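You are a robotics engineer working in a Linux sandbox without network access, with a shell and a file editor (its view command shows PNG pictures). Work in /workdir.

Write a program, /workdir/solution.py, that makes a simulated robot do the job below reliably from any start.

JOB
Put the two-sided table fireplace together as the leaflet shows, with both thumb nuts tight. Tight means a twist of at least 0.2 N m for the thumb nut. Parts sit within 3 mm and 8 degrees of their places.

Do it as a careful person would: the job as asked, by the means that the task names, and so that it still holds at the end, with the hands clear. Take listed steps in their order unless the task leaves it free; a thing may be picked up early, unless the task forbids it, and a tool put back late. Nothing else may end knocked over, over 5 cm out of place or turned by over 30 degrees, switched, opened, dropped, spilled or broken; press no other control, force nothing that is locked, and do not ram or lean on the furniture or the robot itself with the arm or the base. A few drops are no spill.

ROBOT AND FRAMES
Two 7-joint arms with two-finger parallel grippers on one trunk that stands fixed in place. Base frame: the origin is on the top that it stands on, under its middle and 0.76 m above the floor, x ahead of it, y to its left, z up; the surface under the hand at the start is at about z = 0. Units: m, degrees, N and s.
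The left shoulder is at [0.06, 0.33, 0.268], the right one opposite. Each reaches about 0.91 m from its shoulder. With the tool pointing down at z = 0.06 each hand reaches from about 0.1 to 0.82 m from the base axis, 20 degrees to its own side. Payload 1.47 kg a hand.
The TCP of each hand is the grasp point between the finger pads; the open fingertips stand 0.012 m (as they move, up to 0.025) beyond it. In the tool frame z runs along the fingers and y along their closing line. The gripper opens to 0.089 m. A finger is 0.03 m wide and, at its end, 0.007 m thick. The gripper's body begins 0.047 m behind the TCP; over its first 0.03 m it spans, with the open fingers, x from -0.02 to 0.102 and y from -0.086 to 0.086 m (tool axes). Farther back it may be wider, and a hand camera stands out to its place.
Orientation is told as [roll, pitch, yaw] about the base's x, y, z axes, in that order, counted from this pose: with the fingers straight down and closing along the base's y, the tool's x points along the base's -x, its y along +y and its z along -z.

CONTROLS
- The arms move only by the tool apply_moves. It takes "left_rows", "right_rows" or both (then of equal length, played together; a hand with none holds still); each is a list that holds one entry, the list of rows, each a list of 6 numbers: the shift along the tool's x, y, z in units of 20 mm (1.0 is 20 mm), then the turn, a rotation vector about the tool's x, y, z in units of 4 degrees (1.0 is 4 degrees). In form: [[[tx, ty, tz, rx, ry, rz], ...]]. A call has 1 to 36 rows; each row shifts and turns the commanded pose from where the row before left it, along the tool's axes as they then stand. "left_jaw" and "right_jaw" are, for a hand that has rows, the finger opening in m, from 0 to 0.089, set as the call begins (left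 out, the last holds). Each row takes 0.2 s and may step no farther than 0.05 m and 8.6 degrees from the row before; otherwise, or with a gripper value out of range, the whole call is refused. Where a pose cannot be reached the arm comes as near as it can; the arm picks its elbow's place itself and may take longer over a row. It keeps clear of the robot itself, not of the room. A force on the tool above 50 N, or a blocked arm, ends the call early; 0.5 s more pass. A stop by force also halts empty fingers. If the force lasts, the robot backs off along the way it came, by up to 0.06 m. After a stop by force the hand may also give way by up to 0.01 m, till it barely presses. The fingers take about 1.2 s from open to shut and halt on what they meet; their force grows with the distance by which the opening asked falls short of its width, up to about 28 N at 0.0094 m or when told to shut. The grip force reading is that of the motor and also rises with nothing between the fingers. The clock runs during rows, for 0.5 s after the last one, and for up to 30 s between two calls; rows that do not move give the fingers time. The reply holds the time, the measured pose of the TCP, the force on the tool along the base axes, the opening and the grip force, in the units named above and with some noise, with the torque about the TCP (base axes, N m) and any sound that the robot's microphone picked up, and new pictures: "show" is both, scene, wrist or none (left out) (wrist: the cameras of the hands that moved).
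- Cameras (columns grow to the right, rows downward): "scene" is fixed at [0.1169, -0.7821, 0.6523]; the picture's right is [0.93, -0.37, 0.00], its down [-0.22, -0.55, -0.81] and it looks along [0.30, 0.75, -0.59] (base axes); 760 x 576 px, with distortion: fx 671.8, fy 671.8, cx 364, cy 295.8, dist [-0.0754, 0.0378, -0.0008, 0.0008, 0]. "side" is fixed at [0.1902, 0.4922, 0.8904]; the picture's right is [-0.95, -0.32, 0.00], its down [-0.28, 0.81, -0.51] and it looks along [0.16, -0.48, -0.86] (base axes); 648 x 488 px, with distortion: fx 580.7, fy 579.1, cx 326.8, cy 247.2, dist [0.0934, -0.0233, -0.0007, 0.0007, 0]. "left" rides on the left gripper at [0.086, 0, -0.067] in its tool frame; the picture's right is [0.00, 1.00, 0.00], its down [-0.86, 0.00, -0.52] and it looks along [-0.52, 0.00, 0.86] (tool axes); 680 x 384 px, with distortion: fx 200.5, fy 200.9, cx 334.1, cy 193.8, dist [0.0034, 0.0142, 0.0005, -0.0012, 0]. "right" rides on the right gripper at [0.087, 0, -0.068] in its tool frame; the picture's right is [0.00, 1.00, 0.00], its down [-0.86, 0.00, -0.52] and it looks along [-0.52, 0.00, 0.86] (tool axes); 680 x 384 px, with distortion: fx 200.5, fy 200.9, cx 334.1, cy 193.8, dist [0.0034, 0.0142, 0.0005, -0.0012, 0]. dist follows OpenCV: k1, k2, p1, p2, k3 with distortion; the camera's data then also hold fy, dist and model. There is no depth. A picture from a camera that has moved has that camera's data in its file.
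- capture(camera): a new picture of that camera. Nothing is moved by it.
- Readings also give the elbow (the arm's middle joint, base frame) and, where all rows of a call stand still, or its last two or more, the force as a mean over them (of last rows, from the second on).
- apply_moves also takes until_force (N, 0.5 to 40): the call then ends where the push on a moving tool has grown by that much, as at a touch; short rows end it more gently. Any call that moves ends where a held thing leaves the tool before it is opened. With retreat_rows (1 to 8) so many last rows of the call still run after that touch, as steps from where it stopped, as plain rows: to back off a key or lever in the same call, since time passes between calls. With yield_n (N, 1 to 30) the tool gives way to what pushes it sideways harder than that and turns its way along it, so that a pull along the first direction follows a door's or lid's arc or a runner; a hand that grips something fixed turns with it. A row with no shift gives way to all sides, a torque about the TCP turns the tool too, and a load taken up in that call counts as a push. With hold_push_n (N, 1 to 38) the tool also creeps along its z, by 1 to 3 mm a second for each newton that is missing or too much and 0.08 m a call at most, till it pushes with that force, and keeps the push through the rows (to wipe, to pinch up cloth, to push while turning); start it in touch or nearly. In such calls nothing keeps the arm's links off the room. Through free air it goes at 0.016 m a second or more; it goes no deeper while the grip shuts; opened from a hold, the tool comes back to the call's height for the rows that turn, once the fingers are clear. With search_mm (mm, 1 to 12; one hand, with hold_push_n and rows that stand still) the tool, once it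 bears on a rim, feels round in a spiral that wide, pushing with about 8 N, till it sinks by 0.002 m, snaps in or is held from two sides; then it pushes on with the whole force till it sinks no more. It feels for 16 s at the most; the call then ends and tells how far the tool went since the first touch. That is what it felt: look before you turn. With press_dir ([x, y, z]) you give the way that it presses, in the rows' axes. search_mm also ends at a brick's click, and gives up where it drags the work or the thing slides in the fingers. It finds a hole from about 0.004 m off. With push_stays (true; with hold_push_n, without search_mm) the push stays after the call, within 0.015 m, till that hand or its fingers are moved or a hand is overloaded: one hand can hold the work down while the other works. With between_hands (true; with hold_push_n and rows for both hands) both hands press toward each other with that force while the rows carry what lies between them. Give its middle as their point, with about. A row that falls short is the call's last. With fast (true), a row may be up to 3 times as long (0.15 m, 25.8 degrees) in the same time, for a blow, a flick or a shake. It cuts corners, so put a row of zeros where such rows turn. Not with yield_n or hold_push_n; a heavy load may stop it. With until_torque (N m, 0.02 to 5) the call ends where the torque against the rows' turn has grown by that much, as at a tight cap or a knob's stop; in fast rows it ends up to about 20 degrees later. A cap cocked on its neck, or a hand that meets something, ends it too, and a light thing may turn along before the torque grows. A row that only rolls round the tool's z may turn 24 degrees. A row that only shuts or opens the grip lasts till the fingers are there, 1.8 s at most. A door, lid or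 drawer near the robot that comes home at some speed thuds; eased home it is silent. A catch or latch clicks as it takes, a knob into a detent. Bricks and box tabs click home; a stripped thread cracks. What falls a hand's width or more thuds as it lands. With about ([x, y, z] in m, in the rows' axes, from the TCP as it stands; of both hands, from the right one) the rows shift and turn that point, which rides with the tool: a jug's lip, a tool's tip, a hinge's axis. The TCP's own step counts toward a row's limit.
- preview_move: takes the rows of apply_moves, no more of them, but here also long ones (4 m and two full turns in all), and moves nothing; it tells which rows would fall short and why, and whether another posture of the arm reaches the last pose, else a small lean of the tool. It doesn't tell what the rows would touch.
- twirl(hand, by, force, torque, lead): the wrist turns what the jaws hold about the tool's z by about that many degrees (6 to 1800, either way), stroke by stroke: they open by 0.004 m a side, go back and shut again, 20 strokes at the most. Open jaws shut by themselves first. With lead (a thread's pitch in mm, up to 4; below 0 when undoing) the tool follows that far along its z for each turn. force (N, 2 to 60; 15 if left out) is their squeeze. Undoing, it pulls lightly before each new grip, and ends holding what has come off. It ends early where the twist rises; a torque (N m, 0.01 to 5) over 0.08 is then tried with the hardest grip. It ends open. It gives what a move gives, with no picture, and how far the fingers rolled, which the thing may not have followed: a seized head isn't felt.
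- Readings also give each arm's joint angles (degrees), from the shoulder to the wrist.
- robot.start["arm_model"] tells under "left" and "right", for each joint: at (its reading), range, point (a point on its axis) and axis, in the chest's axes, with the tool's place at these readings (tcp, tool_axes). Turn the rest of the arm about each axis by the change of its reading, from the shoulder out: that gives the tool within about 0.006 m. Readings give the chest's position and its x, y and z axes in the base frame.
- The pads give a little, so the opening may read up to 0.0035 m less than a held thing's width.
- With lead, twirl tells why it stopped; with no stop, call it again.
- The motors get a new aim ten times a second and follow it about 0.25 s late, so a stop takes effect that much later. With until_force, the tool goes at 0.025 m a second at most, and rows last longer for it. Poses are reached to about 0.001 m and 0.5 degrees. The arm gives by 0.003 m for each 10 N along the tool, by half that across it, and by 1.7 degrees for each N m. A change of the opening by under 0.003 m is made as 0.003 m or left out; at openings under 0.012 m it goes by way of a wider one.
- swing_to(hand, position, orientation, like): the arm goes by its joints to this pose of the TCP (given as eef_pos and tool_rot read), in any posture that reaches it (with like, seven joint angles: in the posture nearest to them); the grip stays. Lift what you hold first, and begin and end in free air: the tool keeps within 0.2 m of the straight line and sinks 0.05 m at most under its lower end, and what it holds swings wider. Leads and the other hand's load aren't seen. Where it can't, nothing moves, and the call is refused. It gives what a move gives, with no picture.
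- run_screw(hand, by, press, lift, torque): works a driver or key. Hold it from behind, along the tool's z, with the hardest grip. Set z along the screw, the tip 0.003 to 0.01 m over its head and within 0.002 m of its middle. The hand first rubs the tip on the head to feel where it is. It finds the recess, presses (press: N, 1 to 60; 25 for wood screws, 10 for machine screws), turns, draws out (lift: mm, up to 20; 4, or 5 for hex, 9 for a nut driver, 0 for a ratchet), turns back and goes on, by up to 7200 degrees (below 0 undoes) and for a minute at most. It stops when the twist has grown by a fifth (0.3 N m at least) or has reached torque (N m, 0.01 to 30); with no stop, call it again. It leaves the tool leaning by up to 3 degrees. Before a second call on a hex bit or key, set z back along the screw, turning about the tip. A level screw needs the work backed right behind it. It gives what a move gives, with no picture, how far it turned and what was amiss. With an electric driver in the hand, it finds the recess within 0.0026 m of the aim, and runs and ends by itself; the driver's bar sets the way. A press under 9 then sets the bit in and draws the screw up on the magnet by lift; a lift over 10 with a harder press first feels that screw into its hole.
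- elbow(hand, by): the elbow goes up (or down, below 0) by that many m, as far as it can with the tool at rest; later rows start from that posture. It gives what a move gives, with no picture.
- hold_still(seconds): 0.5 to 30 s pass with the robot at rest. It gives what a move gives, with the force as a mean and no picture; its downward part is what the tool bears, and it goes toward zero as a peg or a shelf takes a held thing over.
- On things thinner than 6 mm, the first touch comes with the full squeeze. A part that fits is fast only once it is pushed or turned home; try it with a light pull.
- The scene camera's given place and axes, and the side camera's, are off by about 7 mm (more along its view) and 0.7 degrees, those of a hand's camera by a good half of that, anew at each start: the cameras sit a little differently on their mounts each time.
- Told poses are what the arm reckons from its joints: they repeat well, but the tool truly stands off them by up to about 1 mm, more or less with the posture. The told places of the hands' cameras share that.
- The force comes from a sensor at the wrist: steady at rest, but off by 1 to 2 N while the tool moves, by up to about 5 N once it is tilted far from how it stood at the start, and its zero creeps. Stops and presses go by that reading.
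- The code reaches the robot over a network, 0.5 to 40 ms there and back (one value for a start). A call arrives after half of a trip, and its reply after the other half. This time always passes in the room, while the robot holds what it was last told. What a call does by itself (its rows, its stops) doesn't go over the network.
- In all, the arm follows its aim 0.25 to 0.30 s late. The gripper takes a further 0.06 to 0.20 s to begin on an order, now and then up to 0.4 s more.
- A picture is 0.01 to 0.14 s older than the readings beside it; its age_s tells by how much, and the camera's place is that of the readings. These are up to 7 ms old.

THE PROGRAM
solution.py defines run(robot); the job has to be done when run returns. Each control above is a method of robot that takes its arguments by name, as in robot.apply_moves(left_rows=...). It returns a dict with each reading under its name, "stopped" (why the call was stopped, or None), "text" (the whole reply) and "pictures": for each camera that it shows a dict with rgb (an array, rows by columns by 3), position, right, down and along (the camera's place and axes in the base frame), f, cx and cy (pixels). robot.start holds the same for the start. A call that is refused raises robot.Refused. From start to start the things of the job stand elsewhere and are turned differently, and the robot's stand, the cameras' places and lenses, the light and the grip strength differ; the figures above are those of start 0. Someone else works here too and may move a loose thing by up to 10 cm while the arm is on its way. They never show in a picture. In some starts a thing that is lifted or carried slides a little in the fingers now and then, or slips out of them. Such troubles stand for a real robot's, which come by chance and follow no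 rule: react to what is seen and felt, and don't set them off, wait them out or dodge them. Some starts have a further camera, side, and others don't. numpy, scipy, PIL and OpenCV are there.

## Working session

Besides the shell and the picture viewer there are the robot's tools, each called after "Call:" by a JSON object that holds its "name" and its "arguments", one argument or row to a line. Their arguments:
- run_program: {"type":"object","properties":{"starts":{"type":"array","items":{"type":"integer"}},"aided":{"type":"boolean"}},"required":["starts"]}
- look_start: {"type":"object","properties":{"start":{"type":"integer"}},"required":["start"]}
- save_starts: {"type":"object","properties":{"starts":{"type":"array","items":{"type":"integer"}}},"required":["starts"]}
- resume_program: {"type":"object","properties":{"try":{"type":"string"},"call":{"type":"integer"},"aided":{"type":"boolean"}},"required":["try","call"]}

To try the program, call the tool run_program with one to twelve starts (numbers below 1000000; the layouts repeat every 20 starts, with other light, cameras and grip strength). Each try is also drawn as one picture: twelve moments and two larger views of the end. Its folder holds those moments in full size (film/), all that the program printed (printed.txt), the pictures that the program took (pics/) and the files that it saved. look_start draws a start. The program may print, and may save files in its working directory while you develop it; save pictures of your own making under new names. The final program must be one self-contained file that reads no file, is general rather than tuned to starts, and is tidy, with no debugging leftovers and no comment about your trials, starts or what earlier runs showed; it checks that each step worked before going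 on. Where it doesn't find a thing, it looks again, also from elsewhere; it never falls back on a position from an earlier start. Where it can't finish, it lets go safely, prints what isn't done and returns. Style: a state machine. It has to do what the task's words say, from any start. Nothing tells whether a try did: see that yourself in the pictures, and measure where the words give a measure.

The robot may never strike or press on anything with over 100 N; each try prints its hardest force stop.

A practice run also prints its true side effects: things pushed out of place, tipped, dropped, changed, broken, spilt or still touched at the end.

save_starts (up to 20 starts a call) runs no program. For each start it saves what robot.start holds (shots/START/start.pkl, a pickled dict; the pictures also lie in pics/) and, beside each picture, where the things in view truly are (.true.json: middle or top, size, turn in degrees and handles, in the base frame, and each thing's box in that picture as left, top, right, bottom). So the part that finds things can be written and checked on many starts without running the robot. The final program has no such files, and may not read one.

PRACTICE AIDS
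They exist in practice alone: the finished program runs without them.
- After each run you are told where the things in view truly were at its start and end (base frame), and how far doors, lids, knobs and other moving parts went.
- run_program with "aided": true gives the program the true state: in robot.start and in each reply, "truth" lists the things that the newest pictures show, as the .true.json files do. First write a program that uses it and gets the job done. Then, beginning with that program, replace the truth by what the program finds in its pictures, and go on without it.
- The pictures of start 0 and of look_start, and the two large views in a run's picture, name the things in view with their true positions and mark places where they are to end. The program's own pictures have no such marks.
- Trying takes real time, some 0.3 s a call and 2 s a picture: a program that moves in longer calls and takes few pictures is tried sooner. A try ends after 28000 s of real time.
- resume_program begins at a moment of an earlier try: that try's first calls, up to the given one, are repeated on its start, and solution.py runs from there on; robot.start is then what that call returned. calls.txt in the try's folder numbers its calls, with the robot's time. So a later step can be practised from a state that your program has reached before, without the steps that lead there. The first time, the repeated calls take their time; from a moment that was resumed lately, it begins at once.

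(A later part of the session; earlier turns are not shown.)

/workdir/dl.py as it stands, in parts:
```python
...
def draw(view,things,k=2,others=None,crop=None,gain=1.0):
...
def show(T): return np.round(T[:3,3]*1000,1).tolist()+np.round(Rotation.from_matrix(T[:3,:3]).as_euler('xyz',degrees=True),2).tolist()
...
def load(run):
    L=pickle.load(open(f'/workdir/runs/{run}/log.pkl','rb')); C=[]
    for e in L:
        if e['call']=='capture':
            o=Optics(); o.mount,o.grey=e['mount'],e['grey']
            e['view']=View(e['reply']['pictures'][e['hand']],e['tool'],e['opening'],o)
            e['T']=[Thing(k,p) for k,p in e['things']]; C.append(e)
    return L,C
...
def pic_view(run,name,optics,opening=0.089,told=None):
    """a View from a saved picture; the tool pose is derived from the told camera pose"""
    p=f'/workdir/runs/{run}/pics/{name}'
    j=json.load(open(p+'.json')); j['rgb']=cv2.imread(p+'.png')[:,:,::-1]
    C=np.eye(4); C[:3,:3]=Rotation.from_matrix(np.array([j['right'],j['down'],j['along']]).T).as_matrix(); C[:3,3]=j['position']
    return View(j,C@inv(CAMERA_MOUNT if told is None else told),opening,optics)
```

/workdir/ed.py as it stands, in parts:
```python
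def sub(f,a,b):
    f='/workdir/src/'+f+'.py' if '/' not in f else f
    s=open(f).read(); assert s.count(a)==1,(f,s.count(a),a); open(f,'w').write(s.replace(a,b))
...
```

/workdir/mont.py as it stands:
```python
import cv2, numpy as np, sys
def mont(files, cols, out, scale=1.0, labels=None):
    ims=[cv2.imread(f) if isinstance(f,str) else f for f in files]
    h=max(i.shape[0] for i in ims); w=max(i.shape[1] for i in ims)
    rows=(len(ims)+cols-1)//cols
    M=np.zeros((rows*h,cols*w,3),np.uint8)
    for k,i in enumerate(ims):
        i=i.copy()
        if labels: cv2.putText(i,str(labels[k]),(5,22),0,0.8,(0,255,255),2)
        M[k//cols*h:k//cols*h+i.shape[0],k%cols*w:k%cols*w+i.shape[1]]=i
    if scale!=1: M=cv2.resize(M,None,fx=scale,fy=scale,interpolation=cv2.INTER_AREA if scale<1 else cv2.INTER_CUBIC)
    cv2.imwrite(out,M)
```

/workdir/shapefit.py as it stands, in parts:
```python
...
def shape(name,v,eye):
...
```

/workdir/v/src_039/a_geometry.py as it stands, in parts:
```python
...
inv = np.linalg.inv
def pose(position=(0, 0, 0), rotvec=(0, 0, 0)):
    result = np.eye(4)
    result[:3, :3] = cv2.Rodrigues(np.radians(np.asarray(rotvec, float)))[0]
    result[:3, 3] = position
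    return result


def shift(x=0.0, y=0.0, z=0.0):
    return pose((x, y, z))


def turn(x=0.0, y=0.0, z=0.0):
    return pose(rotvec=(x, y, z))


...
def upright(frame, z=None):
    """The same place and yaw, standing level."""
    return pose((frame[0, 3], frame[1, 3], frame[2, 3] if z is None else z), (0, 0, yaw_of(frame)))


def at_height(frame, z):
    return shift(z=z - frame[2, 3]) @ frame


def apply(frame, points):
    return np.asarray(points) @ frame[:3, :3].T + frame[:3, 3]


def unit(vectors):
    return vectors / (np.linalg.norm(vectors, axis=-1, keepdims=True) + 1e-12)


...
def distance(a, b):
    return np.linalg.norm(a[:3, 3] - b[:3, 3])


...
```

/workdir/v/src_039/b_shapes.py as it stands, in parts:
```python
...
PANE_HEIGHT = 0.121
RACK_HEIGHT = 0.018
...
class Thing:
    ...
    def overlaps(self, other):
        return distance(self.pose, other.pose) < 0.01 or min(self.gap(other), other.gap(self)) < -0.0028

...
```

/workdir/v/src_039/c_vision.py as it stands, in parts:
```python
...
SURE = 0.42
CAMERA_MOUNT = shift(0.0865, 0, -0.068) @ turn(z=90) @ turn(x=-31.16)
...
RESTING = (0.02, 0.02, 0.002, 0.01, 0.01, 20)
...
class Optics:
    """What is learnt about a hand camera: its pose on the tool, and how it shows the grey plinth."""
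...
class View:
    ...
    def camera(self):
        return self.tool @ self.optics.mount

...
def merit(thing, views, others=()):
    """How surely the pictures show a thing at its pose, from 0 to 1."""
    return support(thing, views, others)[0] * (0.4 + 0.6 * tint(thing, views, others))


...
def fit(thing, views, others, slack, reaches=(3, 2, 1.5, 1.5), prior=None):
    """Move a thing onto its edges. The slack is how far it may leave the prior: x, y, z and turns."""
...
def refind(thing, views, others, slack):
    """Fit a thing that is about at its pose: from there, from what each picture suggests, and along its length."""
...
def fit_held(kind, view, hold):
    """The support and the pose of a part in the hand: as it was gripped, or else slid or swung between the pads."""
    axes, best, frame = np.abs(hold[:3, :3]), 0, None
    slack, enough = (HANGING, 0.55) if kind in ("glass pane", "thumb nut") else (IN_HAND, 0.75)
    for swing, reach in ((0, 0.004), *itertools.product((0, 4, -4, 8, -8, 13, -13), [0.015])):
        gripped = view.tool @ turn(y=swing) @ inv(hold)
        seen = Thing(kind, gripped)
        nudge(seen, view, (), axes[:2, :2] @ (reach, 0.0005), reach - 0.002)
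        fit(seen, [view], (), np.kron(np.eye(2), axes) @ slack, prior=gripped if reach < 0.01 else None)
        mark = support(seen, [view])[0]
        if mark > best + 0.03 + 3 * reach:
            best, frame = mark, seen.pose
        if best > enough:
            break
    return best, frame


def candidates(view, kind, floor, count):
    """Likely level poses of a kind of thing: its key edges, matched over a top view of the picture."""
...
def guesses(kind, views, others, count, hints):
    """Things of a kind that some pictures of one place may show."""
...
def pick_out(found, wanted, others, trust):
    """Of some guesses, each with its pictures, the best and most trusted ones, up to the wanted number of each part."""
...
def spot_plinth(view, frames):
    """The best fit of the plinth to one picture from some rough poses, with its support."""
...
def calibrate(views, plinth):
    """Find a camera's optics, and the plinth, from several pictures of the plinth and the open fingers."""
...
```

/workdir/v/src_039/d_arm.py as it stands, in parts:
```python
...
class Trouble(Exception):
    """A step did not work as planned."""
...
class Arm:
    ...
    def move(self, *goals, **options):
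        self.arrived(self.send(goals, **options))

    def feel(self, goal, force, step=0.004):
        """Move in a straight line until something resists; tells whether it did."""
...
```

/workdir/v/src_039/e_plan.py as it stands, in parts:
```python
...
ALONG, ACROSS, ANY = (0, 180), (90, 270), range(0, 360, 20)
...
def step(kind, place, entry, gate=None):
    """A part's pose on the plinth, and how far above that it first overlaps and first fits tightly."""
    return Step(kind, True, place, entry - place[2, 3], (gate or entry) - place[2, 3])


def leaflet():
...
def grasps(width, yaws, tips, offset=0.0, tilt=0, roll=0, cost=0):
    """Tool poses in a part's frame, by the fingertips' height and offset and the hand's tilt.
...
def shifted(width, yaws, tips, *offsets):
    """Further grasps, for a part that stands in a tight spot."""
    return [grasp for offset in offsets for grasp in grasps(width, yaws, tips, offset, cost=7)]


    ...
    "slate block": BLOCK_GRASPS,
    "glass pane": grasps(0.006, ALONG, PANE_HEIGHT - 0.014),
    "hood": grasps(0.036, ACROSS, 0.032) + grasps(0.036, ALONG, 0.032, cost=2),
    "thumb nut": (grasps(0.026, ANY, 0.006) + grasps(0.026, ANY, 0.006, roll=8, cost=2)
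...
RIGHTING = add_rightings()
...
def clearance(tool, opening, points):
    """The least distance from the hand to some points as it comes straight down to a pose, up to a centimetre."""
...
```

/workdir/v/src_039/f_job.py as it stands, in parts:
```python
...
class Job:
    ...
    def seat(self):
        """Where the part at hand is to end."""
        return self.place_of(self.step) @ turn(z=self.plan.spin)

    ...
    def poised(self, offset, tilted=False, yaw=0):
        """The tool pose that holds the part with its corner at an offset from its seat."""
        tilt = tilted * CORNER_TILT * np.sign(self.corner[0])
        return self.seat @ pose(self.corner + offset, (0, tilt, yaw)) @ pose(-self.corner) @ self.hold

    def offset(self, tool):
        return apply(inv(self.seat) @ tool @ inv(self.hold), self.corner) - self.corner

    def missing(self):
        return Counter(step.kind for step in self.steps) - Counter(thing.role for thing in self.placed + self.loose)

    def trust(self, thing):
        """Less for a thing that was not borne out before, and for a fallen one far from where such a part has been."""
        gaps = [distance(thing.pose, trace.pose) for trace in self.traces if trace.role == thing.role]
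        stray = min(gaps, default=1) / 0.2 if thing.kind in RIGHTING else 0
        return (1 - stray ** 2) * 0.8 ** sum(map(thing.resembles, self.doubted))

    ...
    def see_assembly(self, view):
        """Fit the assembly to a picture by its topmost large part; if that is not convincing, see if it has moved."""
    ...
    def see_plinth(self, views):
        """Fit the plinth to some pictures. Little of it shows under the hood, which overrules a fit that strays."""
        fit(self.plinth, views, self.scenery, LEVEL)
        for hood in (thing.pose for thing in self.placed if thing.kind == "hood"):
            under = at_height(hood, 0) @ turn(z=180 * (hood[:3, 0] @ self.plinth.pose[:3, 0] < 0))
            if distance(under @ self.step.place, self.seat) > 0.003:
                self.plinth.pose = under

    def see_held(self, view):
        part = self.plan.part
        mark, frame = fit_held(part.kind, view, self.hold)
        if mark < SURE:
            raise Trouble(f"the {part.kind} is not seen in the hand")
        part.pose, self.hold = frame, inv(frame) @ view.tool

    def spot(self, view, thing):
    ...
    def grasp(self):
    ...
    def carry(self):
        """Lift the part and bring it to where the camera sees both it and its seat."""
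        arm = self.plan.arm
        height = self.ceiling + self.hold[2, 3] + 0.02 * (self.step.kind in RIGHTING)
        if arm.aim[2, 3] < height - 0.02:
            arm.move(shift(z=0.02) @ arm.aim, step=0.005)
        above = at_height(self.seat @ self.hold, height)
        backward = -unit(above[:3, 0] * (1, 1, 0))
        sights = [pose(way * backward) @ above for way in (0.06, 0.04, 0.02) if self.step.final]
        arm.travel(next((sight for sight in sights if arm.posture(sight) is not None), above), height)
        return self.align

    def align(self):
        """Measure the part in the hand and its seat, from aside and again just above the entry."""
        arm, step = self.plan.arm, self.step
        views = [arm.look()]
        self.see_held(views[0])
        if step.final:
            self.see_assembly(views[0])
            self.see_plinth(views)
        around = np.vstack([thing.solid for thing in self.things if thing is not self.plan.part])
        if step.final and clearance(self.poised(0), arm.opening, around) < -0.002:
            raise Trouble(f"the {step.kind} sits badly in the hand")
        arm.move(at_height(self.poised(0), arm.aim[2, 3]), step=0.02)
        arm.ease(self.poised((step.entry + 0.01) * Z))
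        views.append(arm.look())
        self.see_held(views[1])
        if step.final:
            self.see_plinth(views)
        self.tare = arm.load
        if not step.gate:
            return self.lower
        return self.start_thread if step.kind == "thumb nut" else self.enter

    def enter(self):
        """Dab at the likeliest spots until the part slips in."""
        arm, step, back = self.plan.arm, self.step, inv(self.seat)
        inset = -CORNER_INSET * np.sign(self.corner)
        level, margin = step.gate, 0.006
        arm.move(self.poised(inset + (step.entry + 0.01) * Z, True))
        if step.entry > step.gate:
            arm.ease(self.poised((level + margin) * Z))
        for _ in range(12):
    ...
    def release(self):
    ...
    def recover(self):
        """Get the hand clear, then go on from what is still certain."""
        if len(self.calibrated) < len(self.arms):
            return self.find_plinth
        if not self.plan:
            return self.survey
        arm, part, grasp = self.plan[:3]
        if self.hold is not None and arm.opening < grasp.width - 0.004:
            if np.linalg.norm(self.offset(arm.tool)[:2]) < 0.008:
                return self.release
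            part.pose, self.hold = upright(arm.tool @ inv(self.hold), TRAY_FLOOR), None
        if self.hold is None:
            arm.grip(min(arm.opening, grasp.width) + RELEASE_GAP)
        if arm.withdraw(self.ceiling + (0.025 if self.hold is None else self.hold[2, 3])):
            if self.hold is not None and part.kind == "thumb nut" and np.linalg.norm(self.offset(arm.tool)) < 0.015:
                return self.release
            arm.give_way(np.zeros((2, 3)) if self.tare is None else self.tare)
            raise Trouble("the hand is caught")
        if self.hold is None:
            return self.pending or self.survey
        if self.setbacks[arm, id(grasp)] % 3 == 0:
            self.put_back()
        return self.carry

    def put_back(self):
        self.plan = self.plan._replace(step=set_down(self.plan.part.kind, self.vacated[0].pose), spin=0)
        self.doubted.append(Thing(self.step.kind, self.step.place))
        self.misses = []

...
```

View /workdir/v/m.png

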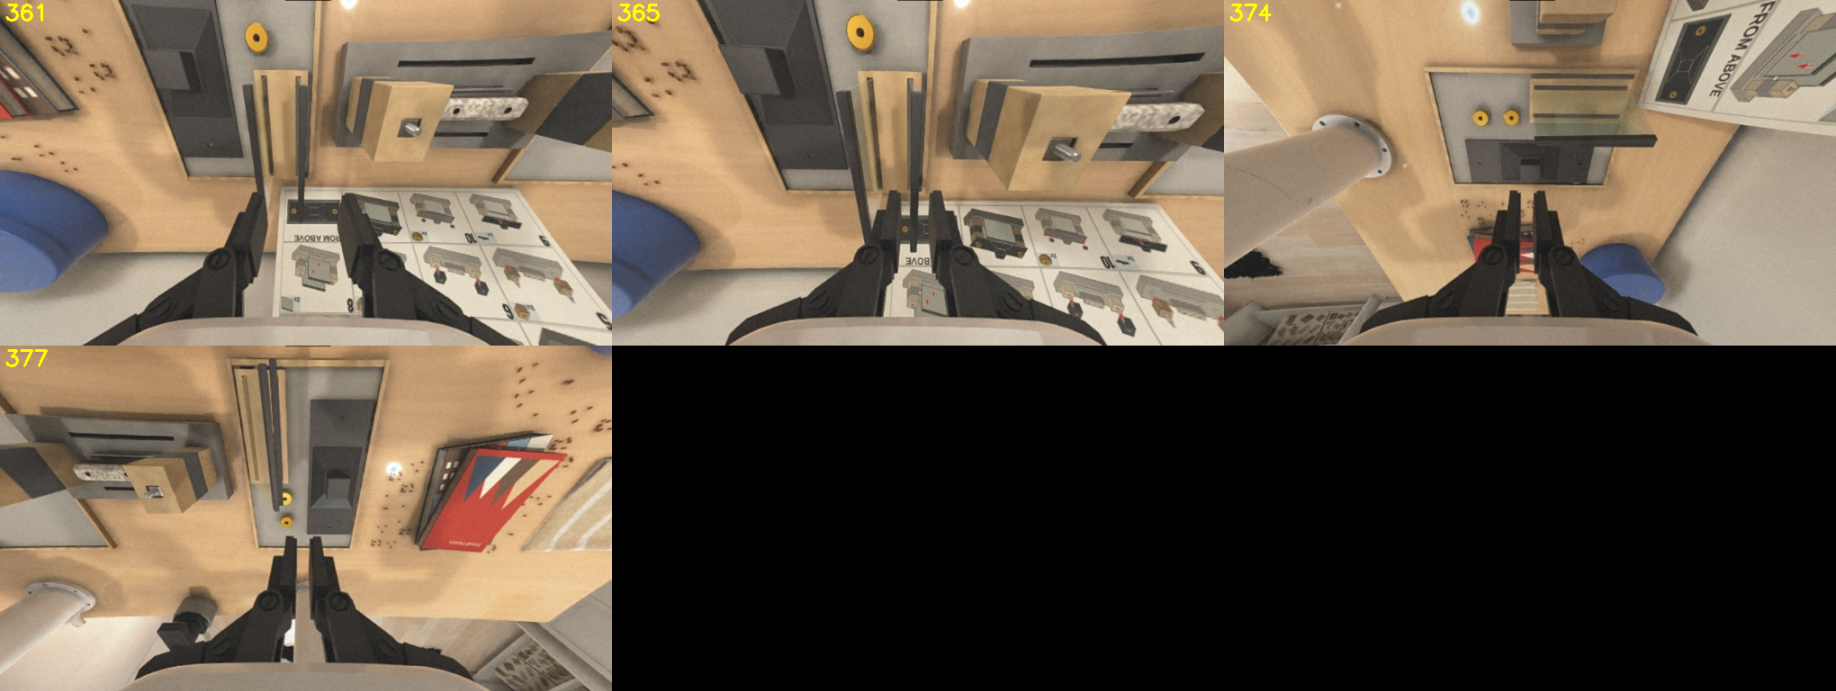

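View /workdir/runs/039_start34/film/11_902s.png

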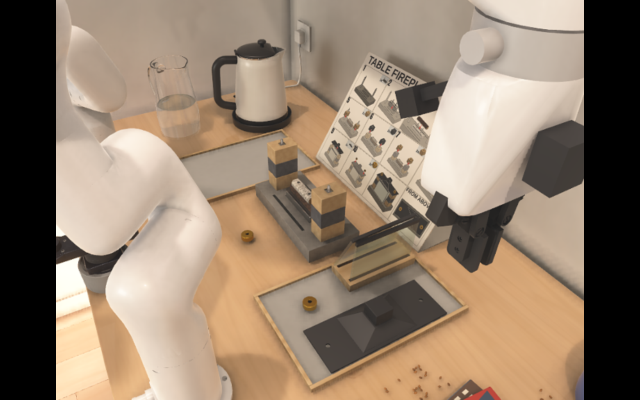

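```bash
cd /workdir && ls runs/039_start34/pics | grep png | head -16 | tr '\n' ' '; sed -n '362,384p' runs/039_start34/calls.txt | tr '\n' ';'; cat > t63.py <<'E'
from dl import *
import os
run='039_start34'
cal={}
for h in ('left','right'):
    o=Optics()
    names=[os.path.basename(f)[:-4] for f in sorted(glob.glob(f'runs/{run}/pics/*_{h}.png'))][2:5]
    vs=[pic_view(run,n,o) for n in names]
    pl=spot_plinth(vs[0],candidates(vs[0],'plinth',0,3))[1]; pl.pose=upright(pl.pose,0)
    print(names,calibrate(vs,pl),show(pl.pose),show(inv(CAMERA_MOUNT)@o.mount))
    cal[h]=(o.mount,o.grey,pl.pose)
pickle.dump(cal,open('v/cal34.pkl','wb'))
E
python t63.py; cat x_rec.py
```

```text
000_left.png 000_right.png 000_scene.png 000_side.png 002_left.png 004_right.png 009_left.png 013_left.png 016_left.png 023_right.png 026_right.png 030_right.png 034_right.png 037_right.png 042_left.png 046_left.png 362 674.0 s capture;363 674.8 s apply_moves;364 682.3 s apply_moves;365 683.4 s hold_still;366 683.4 s capture;367 684.5 s apply_moves;368 686.3 s apply_moves;369 687.2 s apply_moves;370 690.0 s apply_moves;371 692.1 s apply_moves;372 694.8 s swing_to;373 695.8 s hold_still;374 695.8 s capture;375 698.2 s swing_to;376 699.3 s hold_still;377 699.3 s capture;378 706.6 s swing_to;379 708.6 s swing_to;380 709.6 s hold_still;381 709.6 s capture;382 712.0 s swing_to;383 713.0 s hold_still;384 713.0 s capture;['009_left', '013_left', '016_left'] True [420.0, -34.4, 0.0, 0.0, 0.0, 90.09] [0.8, 0.7, 1.8, 0.02, 0.22, -0.11]
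['023_right', '026_right', '030_right'] True [420.2, -33.9, 0.0, 0.0, 0.0, 90.26] [-2.4, 4.0, 0.1, -0.0, 0.34, -0.73]
# ---- dev recorder
import pickle, time, traceback
class Rec:
    def __init__(s,robot): s.r=robot; s.start=robot.start; s.Refused=robot.Refused; s.log=[]; s.job=None; s.state=''; s.n=0
    def note(s,*a): s.log.append(dict(n=s.n,call='note',state=s.state,step=len(s.job.placed),note=a))
    def __getattr__(s,name):
        def call(**a):
            r=getattr(s.r,name)(**a); s.n+=1; j=s.job
            e=dict(n=s.n,call=name,args=a,state=s.state,step=len(j.placed),reply={k:v for k,v in r.items() if k not in('arm_model','text')})
            if j.hold is not None and j.plan:
                try: e['off']=j.offset(tool_now(r,j.plan.arm.name))
                except Exception: pass
            if name=='capture':
                arm=[x for x in j.arms if x.name==a['camera']][0]
                e.update(hand=arm.name,tool=arm.tool,opening=arm.opening,mount=arm.optics.mount,grey=arm.optics.grey,hold=j.hold,part=j.plan and j.plan.part.kind,things=[(t.kind,t.pose) for t in j.scenery if t],grasp=j.plan and j.plan.grasp.hold)
            s.log.append(e); return r
        return call
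def tool_now(r,h): return pose(r[h+'_eef_pos'],Rotation.from_euler('xyz',r[h+'_tool_rot'],degrees=True).as_rotvec(degrees=True))@DOWN
def mm(T): return np.round(T[:3,3]*1000,1).tolist()+np.round(rotvec_of(T),1).tolist()
def snapshot(j):
    d={k:v for k,v in j.__dict__.items() if k not in('robot','arms','steps','plan','step','setbacks','pending')}
    def enc(v):
        if isinstance(v,Thing): return ('T',v.kind,v.pose)
        if isinstance(v,list): return [enc(x) for x in v]
        if isinstance(v,set): return set(v)
        return v
    return dict(d={k:enc(v) for k,v in d.items()},arms=[(a.optics.mount,a.optics.grey,a.aim) for a in j.arms])
def restore(j,path,n):
    S=pickle.load(open(path,'rb'))[n]
    def dec(v):
        if isinstance(v,tuple) and len(v)==3 and isinstance(v[0],str) and v[0]=='T': return Thing(v[1],v[2])
        if isinstance(v,list): return [dec(x) for x in v]
        return v
    for k,v in S['d'].items(): setattr(j,k,dec(v))
    j.vacated=[v if isinstance(v,Thing) else Thing('rack',v) for v in j.vacated]
    j.calibrated={'left','right'}
    for a,(m,g,aim) in zip(j.arms,S['arms']): a.optics.mount,a.optics.grey,a.aim=m,g,aim
def drive(robot,cls,resume=None):
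    rec=Rec(robot); snaps={}
    if resume:
        rec.start=dict(pickle.load(open('/workdir/shots/0/start.pkl','rb')),**robot.start) if 'arm_model' not in robot.start else robot.start
    j=cls(rec); rec.job=j; state=j.find_plinth
    if resume: restore(j,f'/workdir/runs/{resume[0]}/snaps.pkl',resume[1]); state=j.choose; rec.n=resume[1]
    try:
        while state and rec.n<1800:
            rec.state=state.__name__
            if rec.state=='choose': snaps[rec.n]=snapshot(j)
            if rec.state=='recover': print(f'  [{rec.n}] step {len(j.placed)}')
            rec.note('state',rec.state,j.plan and (j.plan.arm.name,j.plan.part.kind,j.plan.grasp.hold),j.hold,time.process_time())
            state=j.attempt(state)
    except Exception: print(traceback.format_exc()[-700:])
    pickle.dump(rec.log,open('log.pkl','wb')); pickle.dump(snaps,open('snaps.pkl','wb'))
```

```bash
cd /workdir && grep -n capture runs/039_start34/calls.txt | wc -l; ls runs/039_start34/pics/*.png | wc -l; paste <(grep capture runs/039_start34/calls.txt) <(ls runs/039_start34/pics | grep png | tail -n +5) | sed -n '55,66p'; sed -n '345,392p' runs/039_start34/calls.txt | tr '\n' ';'
```

```text
99
103
306 575.5 s capture	342_right.png
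310 579.1 s capture	346_right.png
321 596.1 s capture	358_right.png
324 602.1 s capture	361_right.png
328 607.0 s capture	365_right.png
337 619.1 s capture	374_right.png
340 622.5 s capture	377_right.png
344 633.5 s capture	382_left.png
347 637.0 s capture	385_left.png
350 653.1 s capture	388_left.png
354 663.0 s capture	392_left.png
362 674.0 s capture	401_left.png
345 635.9 s swing_to;346 637.0 s hold_still;347 637.0 s capture;348 652.1 s swing_to;349 653.1 s hold_still;350 653.1 s capture;351 654.5 s apply_moves;352 662.0 s apply_moves;353 663.0 s hold_still;354 663.0 s capture;355 664.3 s apply_moves;356 666.3 s apply_moves;357 667.6 s apply_moves;358 669.0 s apply_moves;359 670.5 s apply_moves;360 673.0 s swing_to;361 674.0 s hold_still;362 674.0 s capture;363 674.8 s apply_moves;364 682.3 s apply_moves;365 683.4 s hold_still;366 683.4 s capture;367 684.5 s apply_moves;368 686.3 s apply_moves;369 687.2 s apply_moves;370 690.0 s apply_moves;371 692.1 s apply_moves;372 694.8 s swing_to;373 695.8 s hold_still;374 695.8 s capture;375 698.2 s swing_to;376 699.3 s hold_still;377 699.3 s capture;378 706.6 s swing_to;379 708.6 s swing_to;380 709.6 s hold_still;381 709.6 s capture;382 712.0 s swing_to;383 713.0 s hold_still;384 713.0 s capture;385 720.4 s swing_to;386 721.4 s hold_still;387 721.4 s capture;388 723.8 s swing_to;389 724.9 s hold_still;390 724.9 s capture;391 732.5 s swing_to;392 734.4 s swing_to;
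```

```bash
cd /workdir && sed -n '328,337p' runs/039_start34/calls.txt | tr '\n' ';'; cat > t64.py <<'E'
from dl import *
run='039_start34'
cal=pickle.load(open('v/cal34.pkl','rb'))
o=Optics(); o.mount,o.grey,P=cal['right']
asm=[Thing('plinth',P)]+[Thing(s.kind,P@s.place) for s in leaflet()[:9]]
ims=[]
for names in ((374,377),(421,424),(427,430)):
    vs=[pic_view(run,f'{n}_right',o,.014) for n in names]
    g=guesses('glass pane',vs,asm,5,[])
    for t in g: print('  ',show(t.pose),round(merit(t,vs,asm),2))
    ch=pick_out([(t,vs) for t in g],{'glass pane':2},asm,lambda t:1)
    print([show(t.pose) for t in ch])
    ims+=[draw(v,ch,4,crop=760,gain=1.5) for v in vs]
mont(ims[:2],2,'v/m.png',1)
E
python t64.py
```

```text
328 607.0 s capture;329 608.0 s apply_moves;330 610.6 s apply_moves;331 611.9 s apply_moves;332 613.3 s apply_moves;333 614.7 s apply_moves;334 615.6 s apply_moves;335 618.0 s swing_to;336 619.0 s hold_still;337 619.1 s capture;   [461.8, -259.0, 3.9, -0.0, -0.0, 1.45] 0.5
   [626.3, -313.9, 3.5, -0.0, -0.0, 90.65] 0.45
   [418.9, -263.9, 3.4, -0.0, -0.0, 4.96] 0.31
   [394.4, -273.2, 5.4, 0.0, 0.0, 172.77] 0.17
   [378.1, -267.7, 4.7, -0.0, -0.0, 7.49] 0.24
   [465.6, -267.9, 4.0, -0.0, -0.0, 0.26] 0.6
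   [399.5, -448.4, 6.1, 0.0, 0.0, 8.77] 0.39
   [455.5, -120.8, 2.9, -0.0, -0.0, 100.22] 0.18
   [455.1, -143.6, 4.1, 0.0, 0.0, 87.48] 0.17
   [437.4, -304.8, 6.3, -0.0, 0.0, 0.22] 0.33
[[465.6, -268.0, 4.0, -0.0, -0.0, 0.31], [627.9, -314.3, 2.3, -0.0, -0.0, 90.4]]
   [461.0, -260.0, 9.7, -0.0, 0.0, 1.56] 0.6
   [623.8, -313.6, 5.2, -0.0, 0.0, 90.27] 0.43
   [419.5, -263.0, 5.0, -0.0, 0.0, 4.65] 0.28
   [393.9, -273.7, 6.0, 0.0, 0.0, 173.05] 0.17
   [378.7, -264.9, 6.0, -0.0, 0.0, 3.15] 0.28
   [465.9, -267.8, 4.0, -0.0, 0.0, 0.22] 0.63
   [399.4, -449.5, 5.4, 0.0, -0.0, 9.33] 0.35
   [437.7, -304.8, 4.5, -0.0, -0.0, 0.28] 0.31
   [454.8, -138.6, 3.8, 0.0, -0.0, 88.45] 0.25
   [395.7, -359.0, 1.6, -0.0, -0.0, 4.79] 0.2
[[465.9, -267.8, 4.0, -0.0, 0.0, 0.25], [460.9, -260.0, 9.9, -0.0, 0.0, 1.54]]
   [461.8, -259.0, 4.1, -0.0, -0.0, 1.46] 0.51
   [623.9, -313.6, 5.2, -0.0, 0.0, 90.6] 0.44
   [418.7, -263.8, 3.8, -0.0, -0.0, 4.89] 0.3
   [377.9, -267.7, 4.8, -0.0, 0.0, 7.7] 0.25
   [394.0, -272.9, 6.1, 0.0, -0.0, 172.85] 0.16
   [465.8, -267.7, 4.0, -0.0, 0.0, 0.22] 0.63
   [407.1, -447.8, 6.0, 0.0, 0.0, 9.16] 0.28
   [469.2, -119.7, 4.1, -0.0, -0.0, 90.31] 0.21
   [437.6, -304.7, 5.2, 0.0, -0.0, 0.26] 0.31
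   [455.1, -142.9, 4.6, 0.0, -0.0, 87.1] 0.16
[[465.8, -267.8, 4.0, -0.0, 0.0, 0.26], [623.7, -313.5, 5.3, -0.0, 0.0, 90.53]]
```

View /workdir/v/m.png

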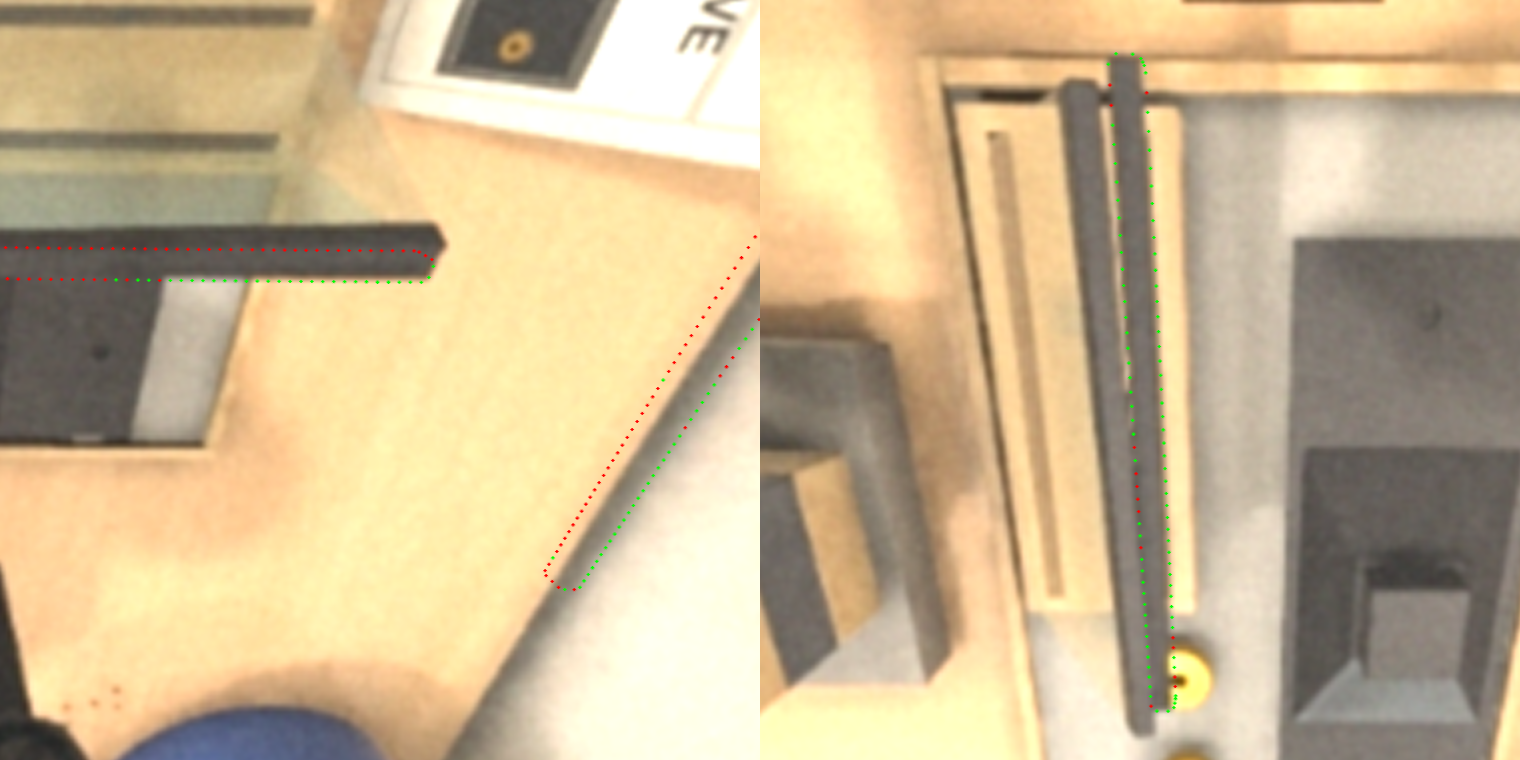

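```bash
cd /workdir && cat > e1.py <<'E'
from ed import *
V,J,P='src/c_vision.py','src/f_job.py','src/e_plan.py'
sub(V,"""    for swing, reach in ((0, 0.004), *itertools.product((0, 4, -4, 8, -8, 13, -13), [0.015])):
        gripped = view.tool @ turn(y=swing) @ inv(hold)
""","""    for swing, sag, reach in ((0, 0, 0.004), *itertools.product((0, 4, -4, 8, -8, 13, -13), (0, 0.015), [0.015])):
        gripped = shift(z=-sag) @ view.tool @ turn(y=swing) @ inv(hold)
""")
sub(V,"if mark > best + 0.03 + 3 * reach:","if mark > best + 0.03 + 3 * (reach + sag):")
sub(V,"best, frame = np.abs(hold[:3, :3]), 0, None","best, frame = np.abs(hold[:3, :3]), 0, None")
sub(J,'''        part = self.plan.part
        mark, frame = fit_held(part.kind, view, self.hold)
        if mark < SURE:
            raise Trouble(f"the {part.kind} is not seen in the hand")
        part.pose, self.hold = frame, inv(frame) @ view.tool
''','''        """Measure how the part sits in the hand. One that is only to be set down may go by feel instead."""
        part = self.plan.part
        mark, frame = fit_held(part.kind, view, self.hold)
        if mark >= SURE:
            part.pose, self.hold = frame, inv(frame) @ view.tool
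        elif self.step.final:
            raise Trouble(f"the {part.kind} is not seen in the hand")
''')
sub(J,'''        if step.final:
            self.see_assembly(views[0])
            self.see_plinth(views)
        around = np.vstack([thing.solid for thing in self.things if thing is not self.plan.part])
        if step.final and clearance(self.poised(0), arm.opening, around) < -0.002:
            raise Trouble(f"the {step.kind} sits badly in the hand")
''','''        if not step.gate:
            return self.stand
        if step.final:
            self.see_assembly(views[0])
            self.see_plinth(views)
            if self.sits_badly():
                self.put_back()
                raise Trouble(f"the {step.kind} sits badly in the hand")
''')
sub(J,'''        self.tare = arm.load
        if not step.gate:
            return self.lower
        return self.start_thread if step.kind == "thumb nut" else self.enter
''','''        self.tare = arm.load
        return self.start_thread if step.kind == "thumb nut" else self.enter

    def stand(self):
        """Lower a part until it touches: at a free place, or at whatever height where it was taken from."""
        arm = self.plan.arm
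        arm.move(at_height(self.poised(0), arm.aim[2, 3]), step=0.02)
        self.tare = arm.load
        touched = arm.feel(self.poised(0.005 * Z), 3) or arm.feel(self.poised(-0.009 * Z), 3, 0.001)
        if self.step.place is not self.vacated[0].pose and (not touched or self.offset(arm.tool)[2] > 0.005):
            raise Trouble(f"the {self.step.kind} does not come to stand")
        return self.release
''')
sub(J,'''    def missing(self):
''','''    def sits_badly(self):
        """Whether the part has slid to the fingertips, or so that the hand would not fit in at its seat."""
        around = np.vstack([thing.solid for thing in self.things if thing is not self.plan.part])
        sag = self.hold[2, 3] - self.plan.grasp.hold[2, 3]
        return sag > 0.012 or clearance(self.poised(0), self.plan.arm.opening, around) < -0.002

    def missing(self):
''')
sub(J,'''            arm = self.plan.arm
            self.put_back()
            self.carry()
            arm.move(at_height(self.poised(0), arm.aim[2, 3]))
            arm.feel(self.poised(-0.01 * Z), 3)
            self.release()
''','''            self.put_back()
            self.carry()
            self.stand()
            self.release()
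''')
sub(J,'''        """Less for a thing that was not borne out before, and for a fallen one far from where such a part has been."""
        gaps = [distance(thing.pose, trace.pose) for trace in self.traces if trace.role == thing.role]
        stray = min(gaps, default=1) / 0.2 if thing.kind in RIGHTING else 0
''','''        """Less for a thing that was not borne out before, or that lies far from where such a part has been."""
        gaps = [distance(thing.pose, trace.pose) for trace in self.traces if trace.role == thing.role]
        stray = min(gaps, default=1) / 0.2 if thing.kind in RIGHTING else 0.5 * (min(gaps, default=0) > 0.12)
''')
sub(P,'''    "glass pane": grasps(0.006, ALONG, PANE_HEIGHT - 0.014),
''','''    "glass pane": (grasps(0.006, ALONG, PANE_HEIGHT - 0.014)
                   + shifted(0.006, ALONG, PANE_HEIGHT - 0.007, 0, 0.025, -0.025)),
''')
E
python e1.py && cat > t65.py <<'E'
from dl import *
run='039_start34'
cal=pickle.load(open('v/cal34.pkl','rb'))
o=Optics(); o.mount,o.grey,P=cal['right']
asm=[Thing('plinth',P)]+[Thing(s.kind,P@s.place) for s in leaflet()[:9]]
ims=[]
for names in ((374,377),(421,424),(427,430),(448,451)):
    vs=[pic_view(run,f'{n}_right',o,.014) for n in names]
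    g=[]
    for fl in (.005,.014):
      for v in vs:
        for f in candidates(v,'glass pane',fl,5):
            t=Thing('glass pane',f); fit(t,vs,asm,RESTING,(4,3,2,1.5)); g.append(t)
            if merit(t,vs,asm)>.4: print('  ',fl,show(t.pose),round(merit(t,vs,asm),2))
    ch=pick_out([(t,vs) for t in g],{'glass pane':2},asm,lambda t:1)
    print([show(t.pose) for t in ch])
    ims+=[draw(v,ch,4,crop=760,gain=1.5) for v in vs]
mont(ims[:2],2,'v/m.png',1)
E
python t65.py
```

```text
   0.005 [461.8, -259.0, 3.9, -0.0, -0.0, 1.45] 0.5
   0.005 [626.3, -313.9, 3.5, -0.0, -0.0, 90.65] 0.45
   0.005 [465.6, -267.9, 4.0, -0.0, -0.0, 0.26] 0.6
[[465.6, -268.0, 4.0, -0.0, -0.0, 0.31], [627.9, -314.3, 2.3, -0.0, -0.0, 90.4]]
   0.005 [461.0, -260.0, 9.7, -0.0, 0.0, 1.56] 0.6
   0.005 [623.8, -313.6, 5.2, -0.0, 0.0, 90.27] 0.43
   0.005 [465.9, -267.8, 4.0, -0.0, 0.0, 0.22] 0.63
   0.014 [461.0, -258.1, 10.8, -0.0, 0.0, -0.76] 0.48
   0.014 [613.0, -311.2, 14.2, -0.0, 0.0, 90.21] 0.44
[[465.9, -267.8, 4.0, -0.0, 0.0, 0.25], [460.9, -260.0, 9.9, -0.0, 0.0, 1.54]]
   0.005 [461.8, -259.0, 4.1, -0.0, -0.0, 1.46] 0.51
   0.005 [623.9, -313.6, 5.2, -0.0, 0.0, 90.6] 0.44
   0.005 [465.8, -267.7, 4.0, -0.0, 0.0, 0.22] 0.63
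[[465.8, -267.8, 4.0, -0.0, 0.0, 0.26], [623.7, -313.5, 5.3, -0.0, 0.0, 90.53]]
   0.005 [461.9, -259.0, 4.3, -0.0, -0.0, 1.46] 0.49
   0.005 [624.9, -313.8, 5.0, -0.0, 0.0, 90.35] 0.45
   0.005 [465.8, -267.6, 4.2, -0.0, 0.0, 0.17] 0.63
   0.014 [461.1, -257.7, 10.9, -0.0, 0.0, -0.67] 0.45
[[465.8, -267.6, 4.2, -0.0, 0.0, 0.18], [625.0, -314.0, 4.9, -0.0, 0.0, 90.1]]
```

```bash
cd /workdir && cat > t65.py <<'E'
from dl import *
run='039_start34'
cal=pickle.load(open('v/cal34.pkl','rb'))
o=Optics(); o.mount,o.grey,P=cal['right']
asm=[Thing('plinth',P)]+[Thing(s.kind,P@s.place) for s in leaflet()[:9]]
ims=[]
A=Thing('glass pane',pose((.4658,-.2678,.004),(0,0,.25)))
for names in ((374,377),(427,430),(448,451)):
    vs=[pic_view(run,f'{n}_right',o,.014) for n in names]
    B=Thing('glass pane',pose((.4618,-.259,.004),(0,0,1.45)))
    print(merit(B,vs,asm),merit(B,vs,asm+[A]),B.overlaps(A),distance(A.pose,B.pose))
    for v in vs:
      for d in (.005,.01,.015):
        s=Thing(B.kind,pose(d*unit(v.camera[:3,3]-B.pose[:3,3]-B.shape.plane*Z))@B.pose); fit(s,vs,asm,RESTING); print('  ',d,show(s.pose),round(merit(s,vs,asm),2),round(merit(s,vs,asm+[A]),2),round(merit(A,vs,asm+[s]),2))
E
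python t65.py
```

```text
0.4944038881491669 0.5218649325061815 True 0.009666436778875636
   0.005 [459.4, -256.0, 11.9, 0.0, -0.0, 1.41] 0.27 0.27 0.74
   0.01 [459.5, -255.8, 12.3, -0.0, -0.0, 1.63] 0.27 0.27 0.73
   0.015 [458.3, -253.9, 17.5, -0.0, -0.0, 1.33] 0.18 0.18 0.74
   0.005 [461.1, -260.0, 9.1, -0.0, 0.0, 1.58] 0.59 0.63 0.77
   0.01 [463.6, -261.2, 15.9, -0.0, -0.0, 1.52] 0.4 0.4 0.84
   0.015 [463.1, -261.7, 18.7, -0.0, -0.0, 1.51] 0.44 0.44 0.84
0.5109290750350303 0.5392497281005604 True 0.009666436778875636
   0.005 [459.8, -256.8, 9.9, 0.0, 0.0, 1.4] 0.19 0.19 0.76
   0.01 [459.5, -255.8, 12.6, -0.0, -0.0, 1.64] 0.28 0.28 0.75
   0.015 [456.4, -254.4, 16.5, -0.0, 0.0, 1.39] 0.11 0.11 0.76
   0.005 [461.1, -260.0, 9.5, -0.0, 0.0, 1.58] 0.6 0.63 0.79
   0.01 [463.8, -261.1, 16.1, -0.0, -0.0, 1.52] 0.41 0.41 0.87
   0.015 [463.2, -261.6, 18.8, 0.0, -0.0, 1.52] 0.44 0.44 0.88
0.4844518445371825 0.5109616349605841 True 0.009666436778875636
   0.005 [460.4, -257.6, 8.0, 0.0, 0.0, 1.35] 0.23 0.23 0.75
   0.01 [459.5, -255.8, 12.9, -0.0, -0.0, 1.55] 0.27 0.27 0.75
   0.015 [458.3, -255.3, 14.5, -0.0, 0.0, 1.36] 0.19 0.19 0.75
   0.005 [461.3, -260.0, 9.6, -0.0, 0.0, 1.6] 0.57 0.61 0.78
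   0.01 [463.8, -261.1, 16.3, -0.0, -0.0, 1.53] 0.4 0.4 0.86
   0.015 [463.3, -261.5, 18.9, -0.0, -0.0, 1.52] 0.43 0.43 0.86
```

```bash
cd /workdir && cat > t65.py <<'E'
from dl import *
run='039_start34'
cal=pickle.load(open('v/cal34.pkl','rb'))
o=Optics(); o.mount,o.grey,P=cal['right']
asm=[Thing('plinth',P)]+[Thing(s.kind,P@s.place) for s in leaflet()[:9]]
vs=[pic_view(run,f'{n}_right',o,op) for n,op in ((361,.089),(365,.022))]
H=Thing('glass pane',pose((.465,-.215,.005))); print(refind(H,vs,asm,RESTING),show(H.pose))
ims=[]
for names in ((374,377),(427,430)):
    vs=[pic_view(run,f'{n}_right',o,.014) for n in names]; t0=time.time(); g=[]
    for r in range(-40,41,5):
        s=Thing(H.kind,at_height(H.pose,RACK_HEIGHT+.002)@turn(x=r)); refind(s,vs,asm,RESTING); g.append(s)
        if merit(s,vs,asm)>.3: print('  ',r,show(s.pose),(apply(s.pose,(0,0,.0605))*1000).round(1),round(merit(s,vs,asm),2))
    print(time.time()-t0)
    g+=guesses('glass pane',vs,asm,5,[])
    ch=pick_out([(t,vs) for t in g],{'glass pane':2},asm,lambda t:1)
    print([show(t.pose) for t in ch])
    ims+=[draw(v,ch,4,crop=760,gain=1.5) for v in vs]
mont(ims[:2],2,'v/m.png',1)
E
python t65.py
```

```text
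0.7216128195248018 [464.8, -211.9, 5.1, 0.0, -0.0, 0.27]
   20 [460.6, -220.3, 17.9, 20.0, -0.44, 1.49] [ 460.7 -241.    74.8] 0.7
   25 [460.6, -211.1, 21.6, 24.99, -0.59, 1.55] [ 460.7 -236.7   76.5] 0.7
   30 [460.6, -202.1, 26.0, 29.99, -0.87, 1.79] [ 460.7 -232.3   78.4] 0.64
2.0180747509002686
[[460.6, -220.3, 17.9, 20.0, -0.44, 1.49], [465.6, -268.0, 3.9, -0.0, -0.0, 0.41]]
   20 [460.7, -220.3, 18.0, 20.0, -0.45, 1.52] [ 460.8 -241.    74.8] 0.71
   25 [460.6, -211.0, 21.8, 24.99, -0.6, 1.57] [ 460.7 -236.6   76.6] 0.71
   30 [460.6, -202.1, 26.2, 29.99, -0.86, 1.77] [ 460.7 -232.3   78.6] 0.69
2.07560658454895
[[460.7, -220.3, 17.9, 20.0, -0.45, 1.52], [465.8, -267.8, 3.6, -0.0, 0.0, 0.37]]
```

```bash
cd /workdir && cat > t66.py <<'E'
from dl import *
import os
for run in ('039_start33','039_start34','039_start35','039_start36','039_start38','036_start29'):
  for h in ('right',):
    o=Optics()
    names=[os.path.basename(f)[:-4] for f in sorted(glob.glob(f'runs/{run}/pics/*_{h}.png'))]
    vs=[pic_view(run,n,o) for n in names[2:5]]
    pl=spot_plinth(vs[0],candidates(vs[0],'plinth',0,3))[1]; pl.pose=upright(pl.pose,0)
    calibrate(vs,pl)
    vs=[pic_view(run,n,o) for n in names[5:7]]
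    ch=pick_out([(t,vs) for t in guesses('glass pane',vs,[pl],5,[])],{'glass pane':2},[pl],lambda t:1)
    out=[]
    for H in ch:
        g=[]
        for r in (-40,-35,-30,-25,-20,-15,15,20,25,30,35,40):
            s=Thing(H.kind,at_height(H.pose,RACK_HEIGHT+.002)@turn(x=r)); refind(s,vs,[pl],RESTING); g.append((round(merit(s,vs,[pl]),2),r))
        out.append((round(merit(H,vs,[pl]),2),max(g)))
    print(run,[(float(a),float(b),c) for a,(b,c) in out])
E
python t66.py
```

```text
039_start33 [(0.86, 0.36, -15), (0.77, 0.71, 25)]
039_start34 [(0.91, 0.33, -20), (0.76, 0.73, 25)]
039_start35 [(0.88, 0.71, -20), (0.74, 0.71, 25)]
039_start36 [(0.78, 0.32, -25), (0.56, 0.59, -25)]
039_start38 [(0.87, 0.74, 25), (0.82, 0.8, -20)]
036_start29 [(0.78, 0.41, -20), (0.77, 0.37, 25)]
```

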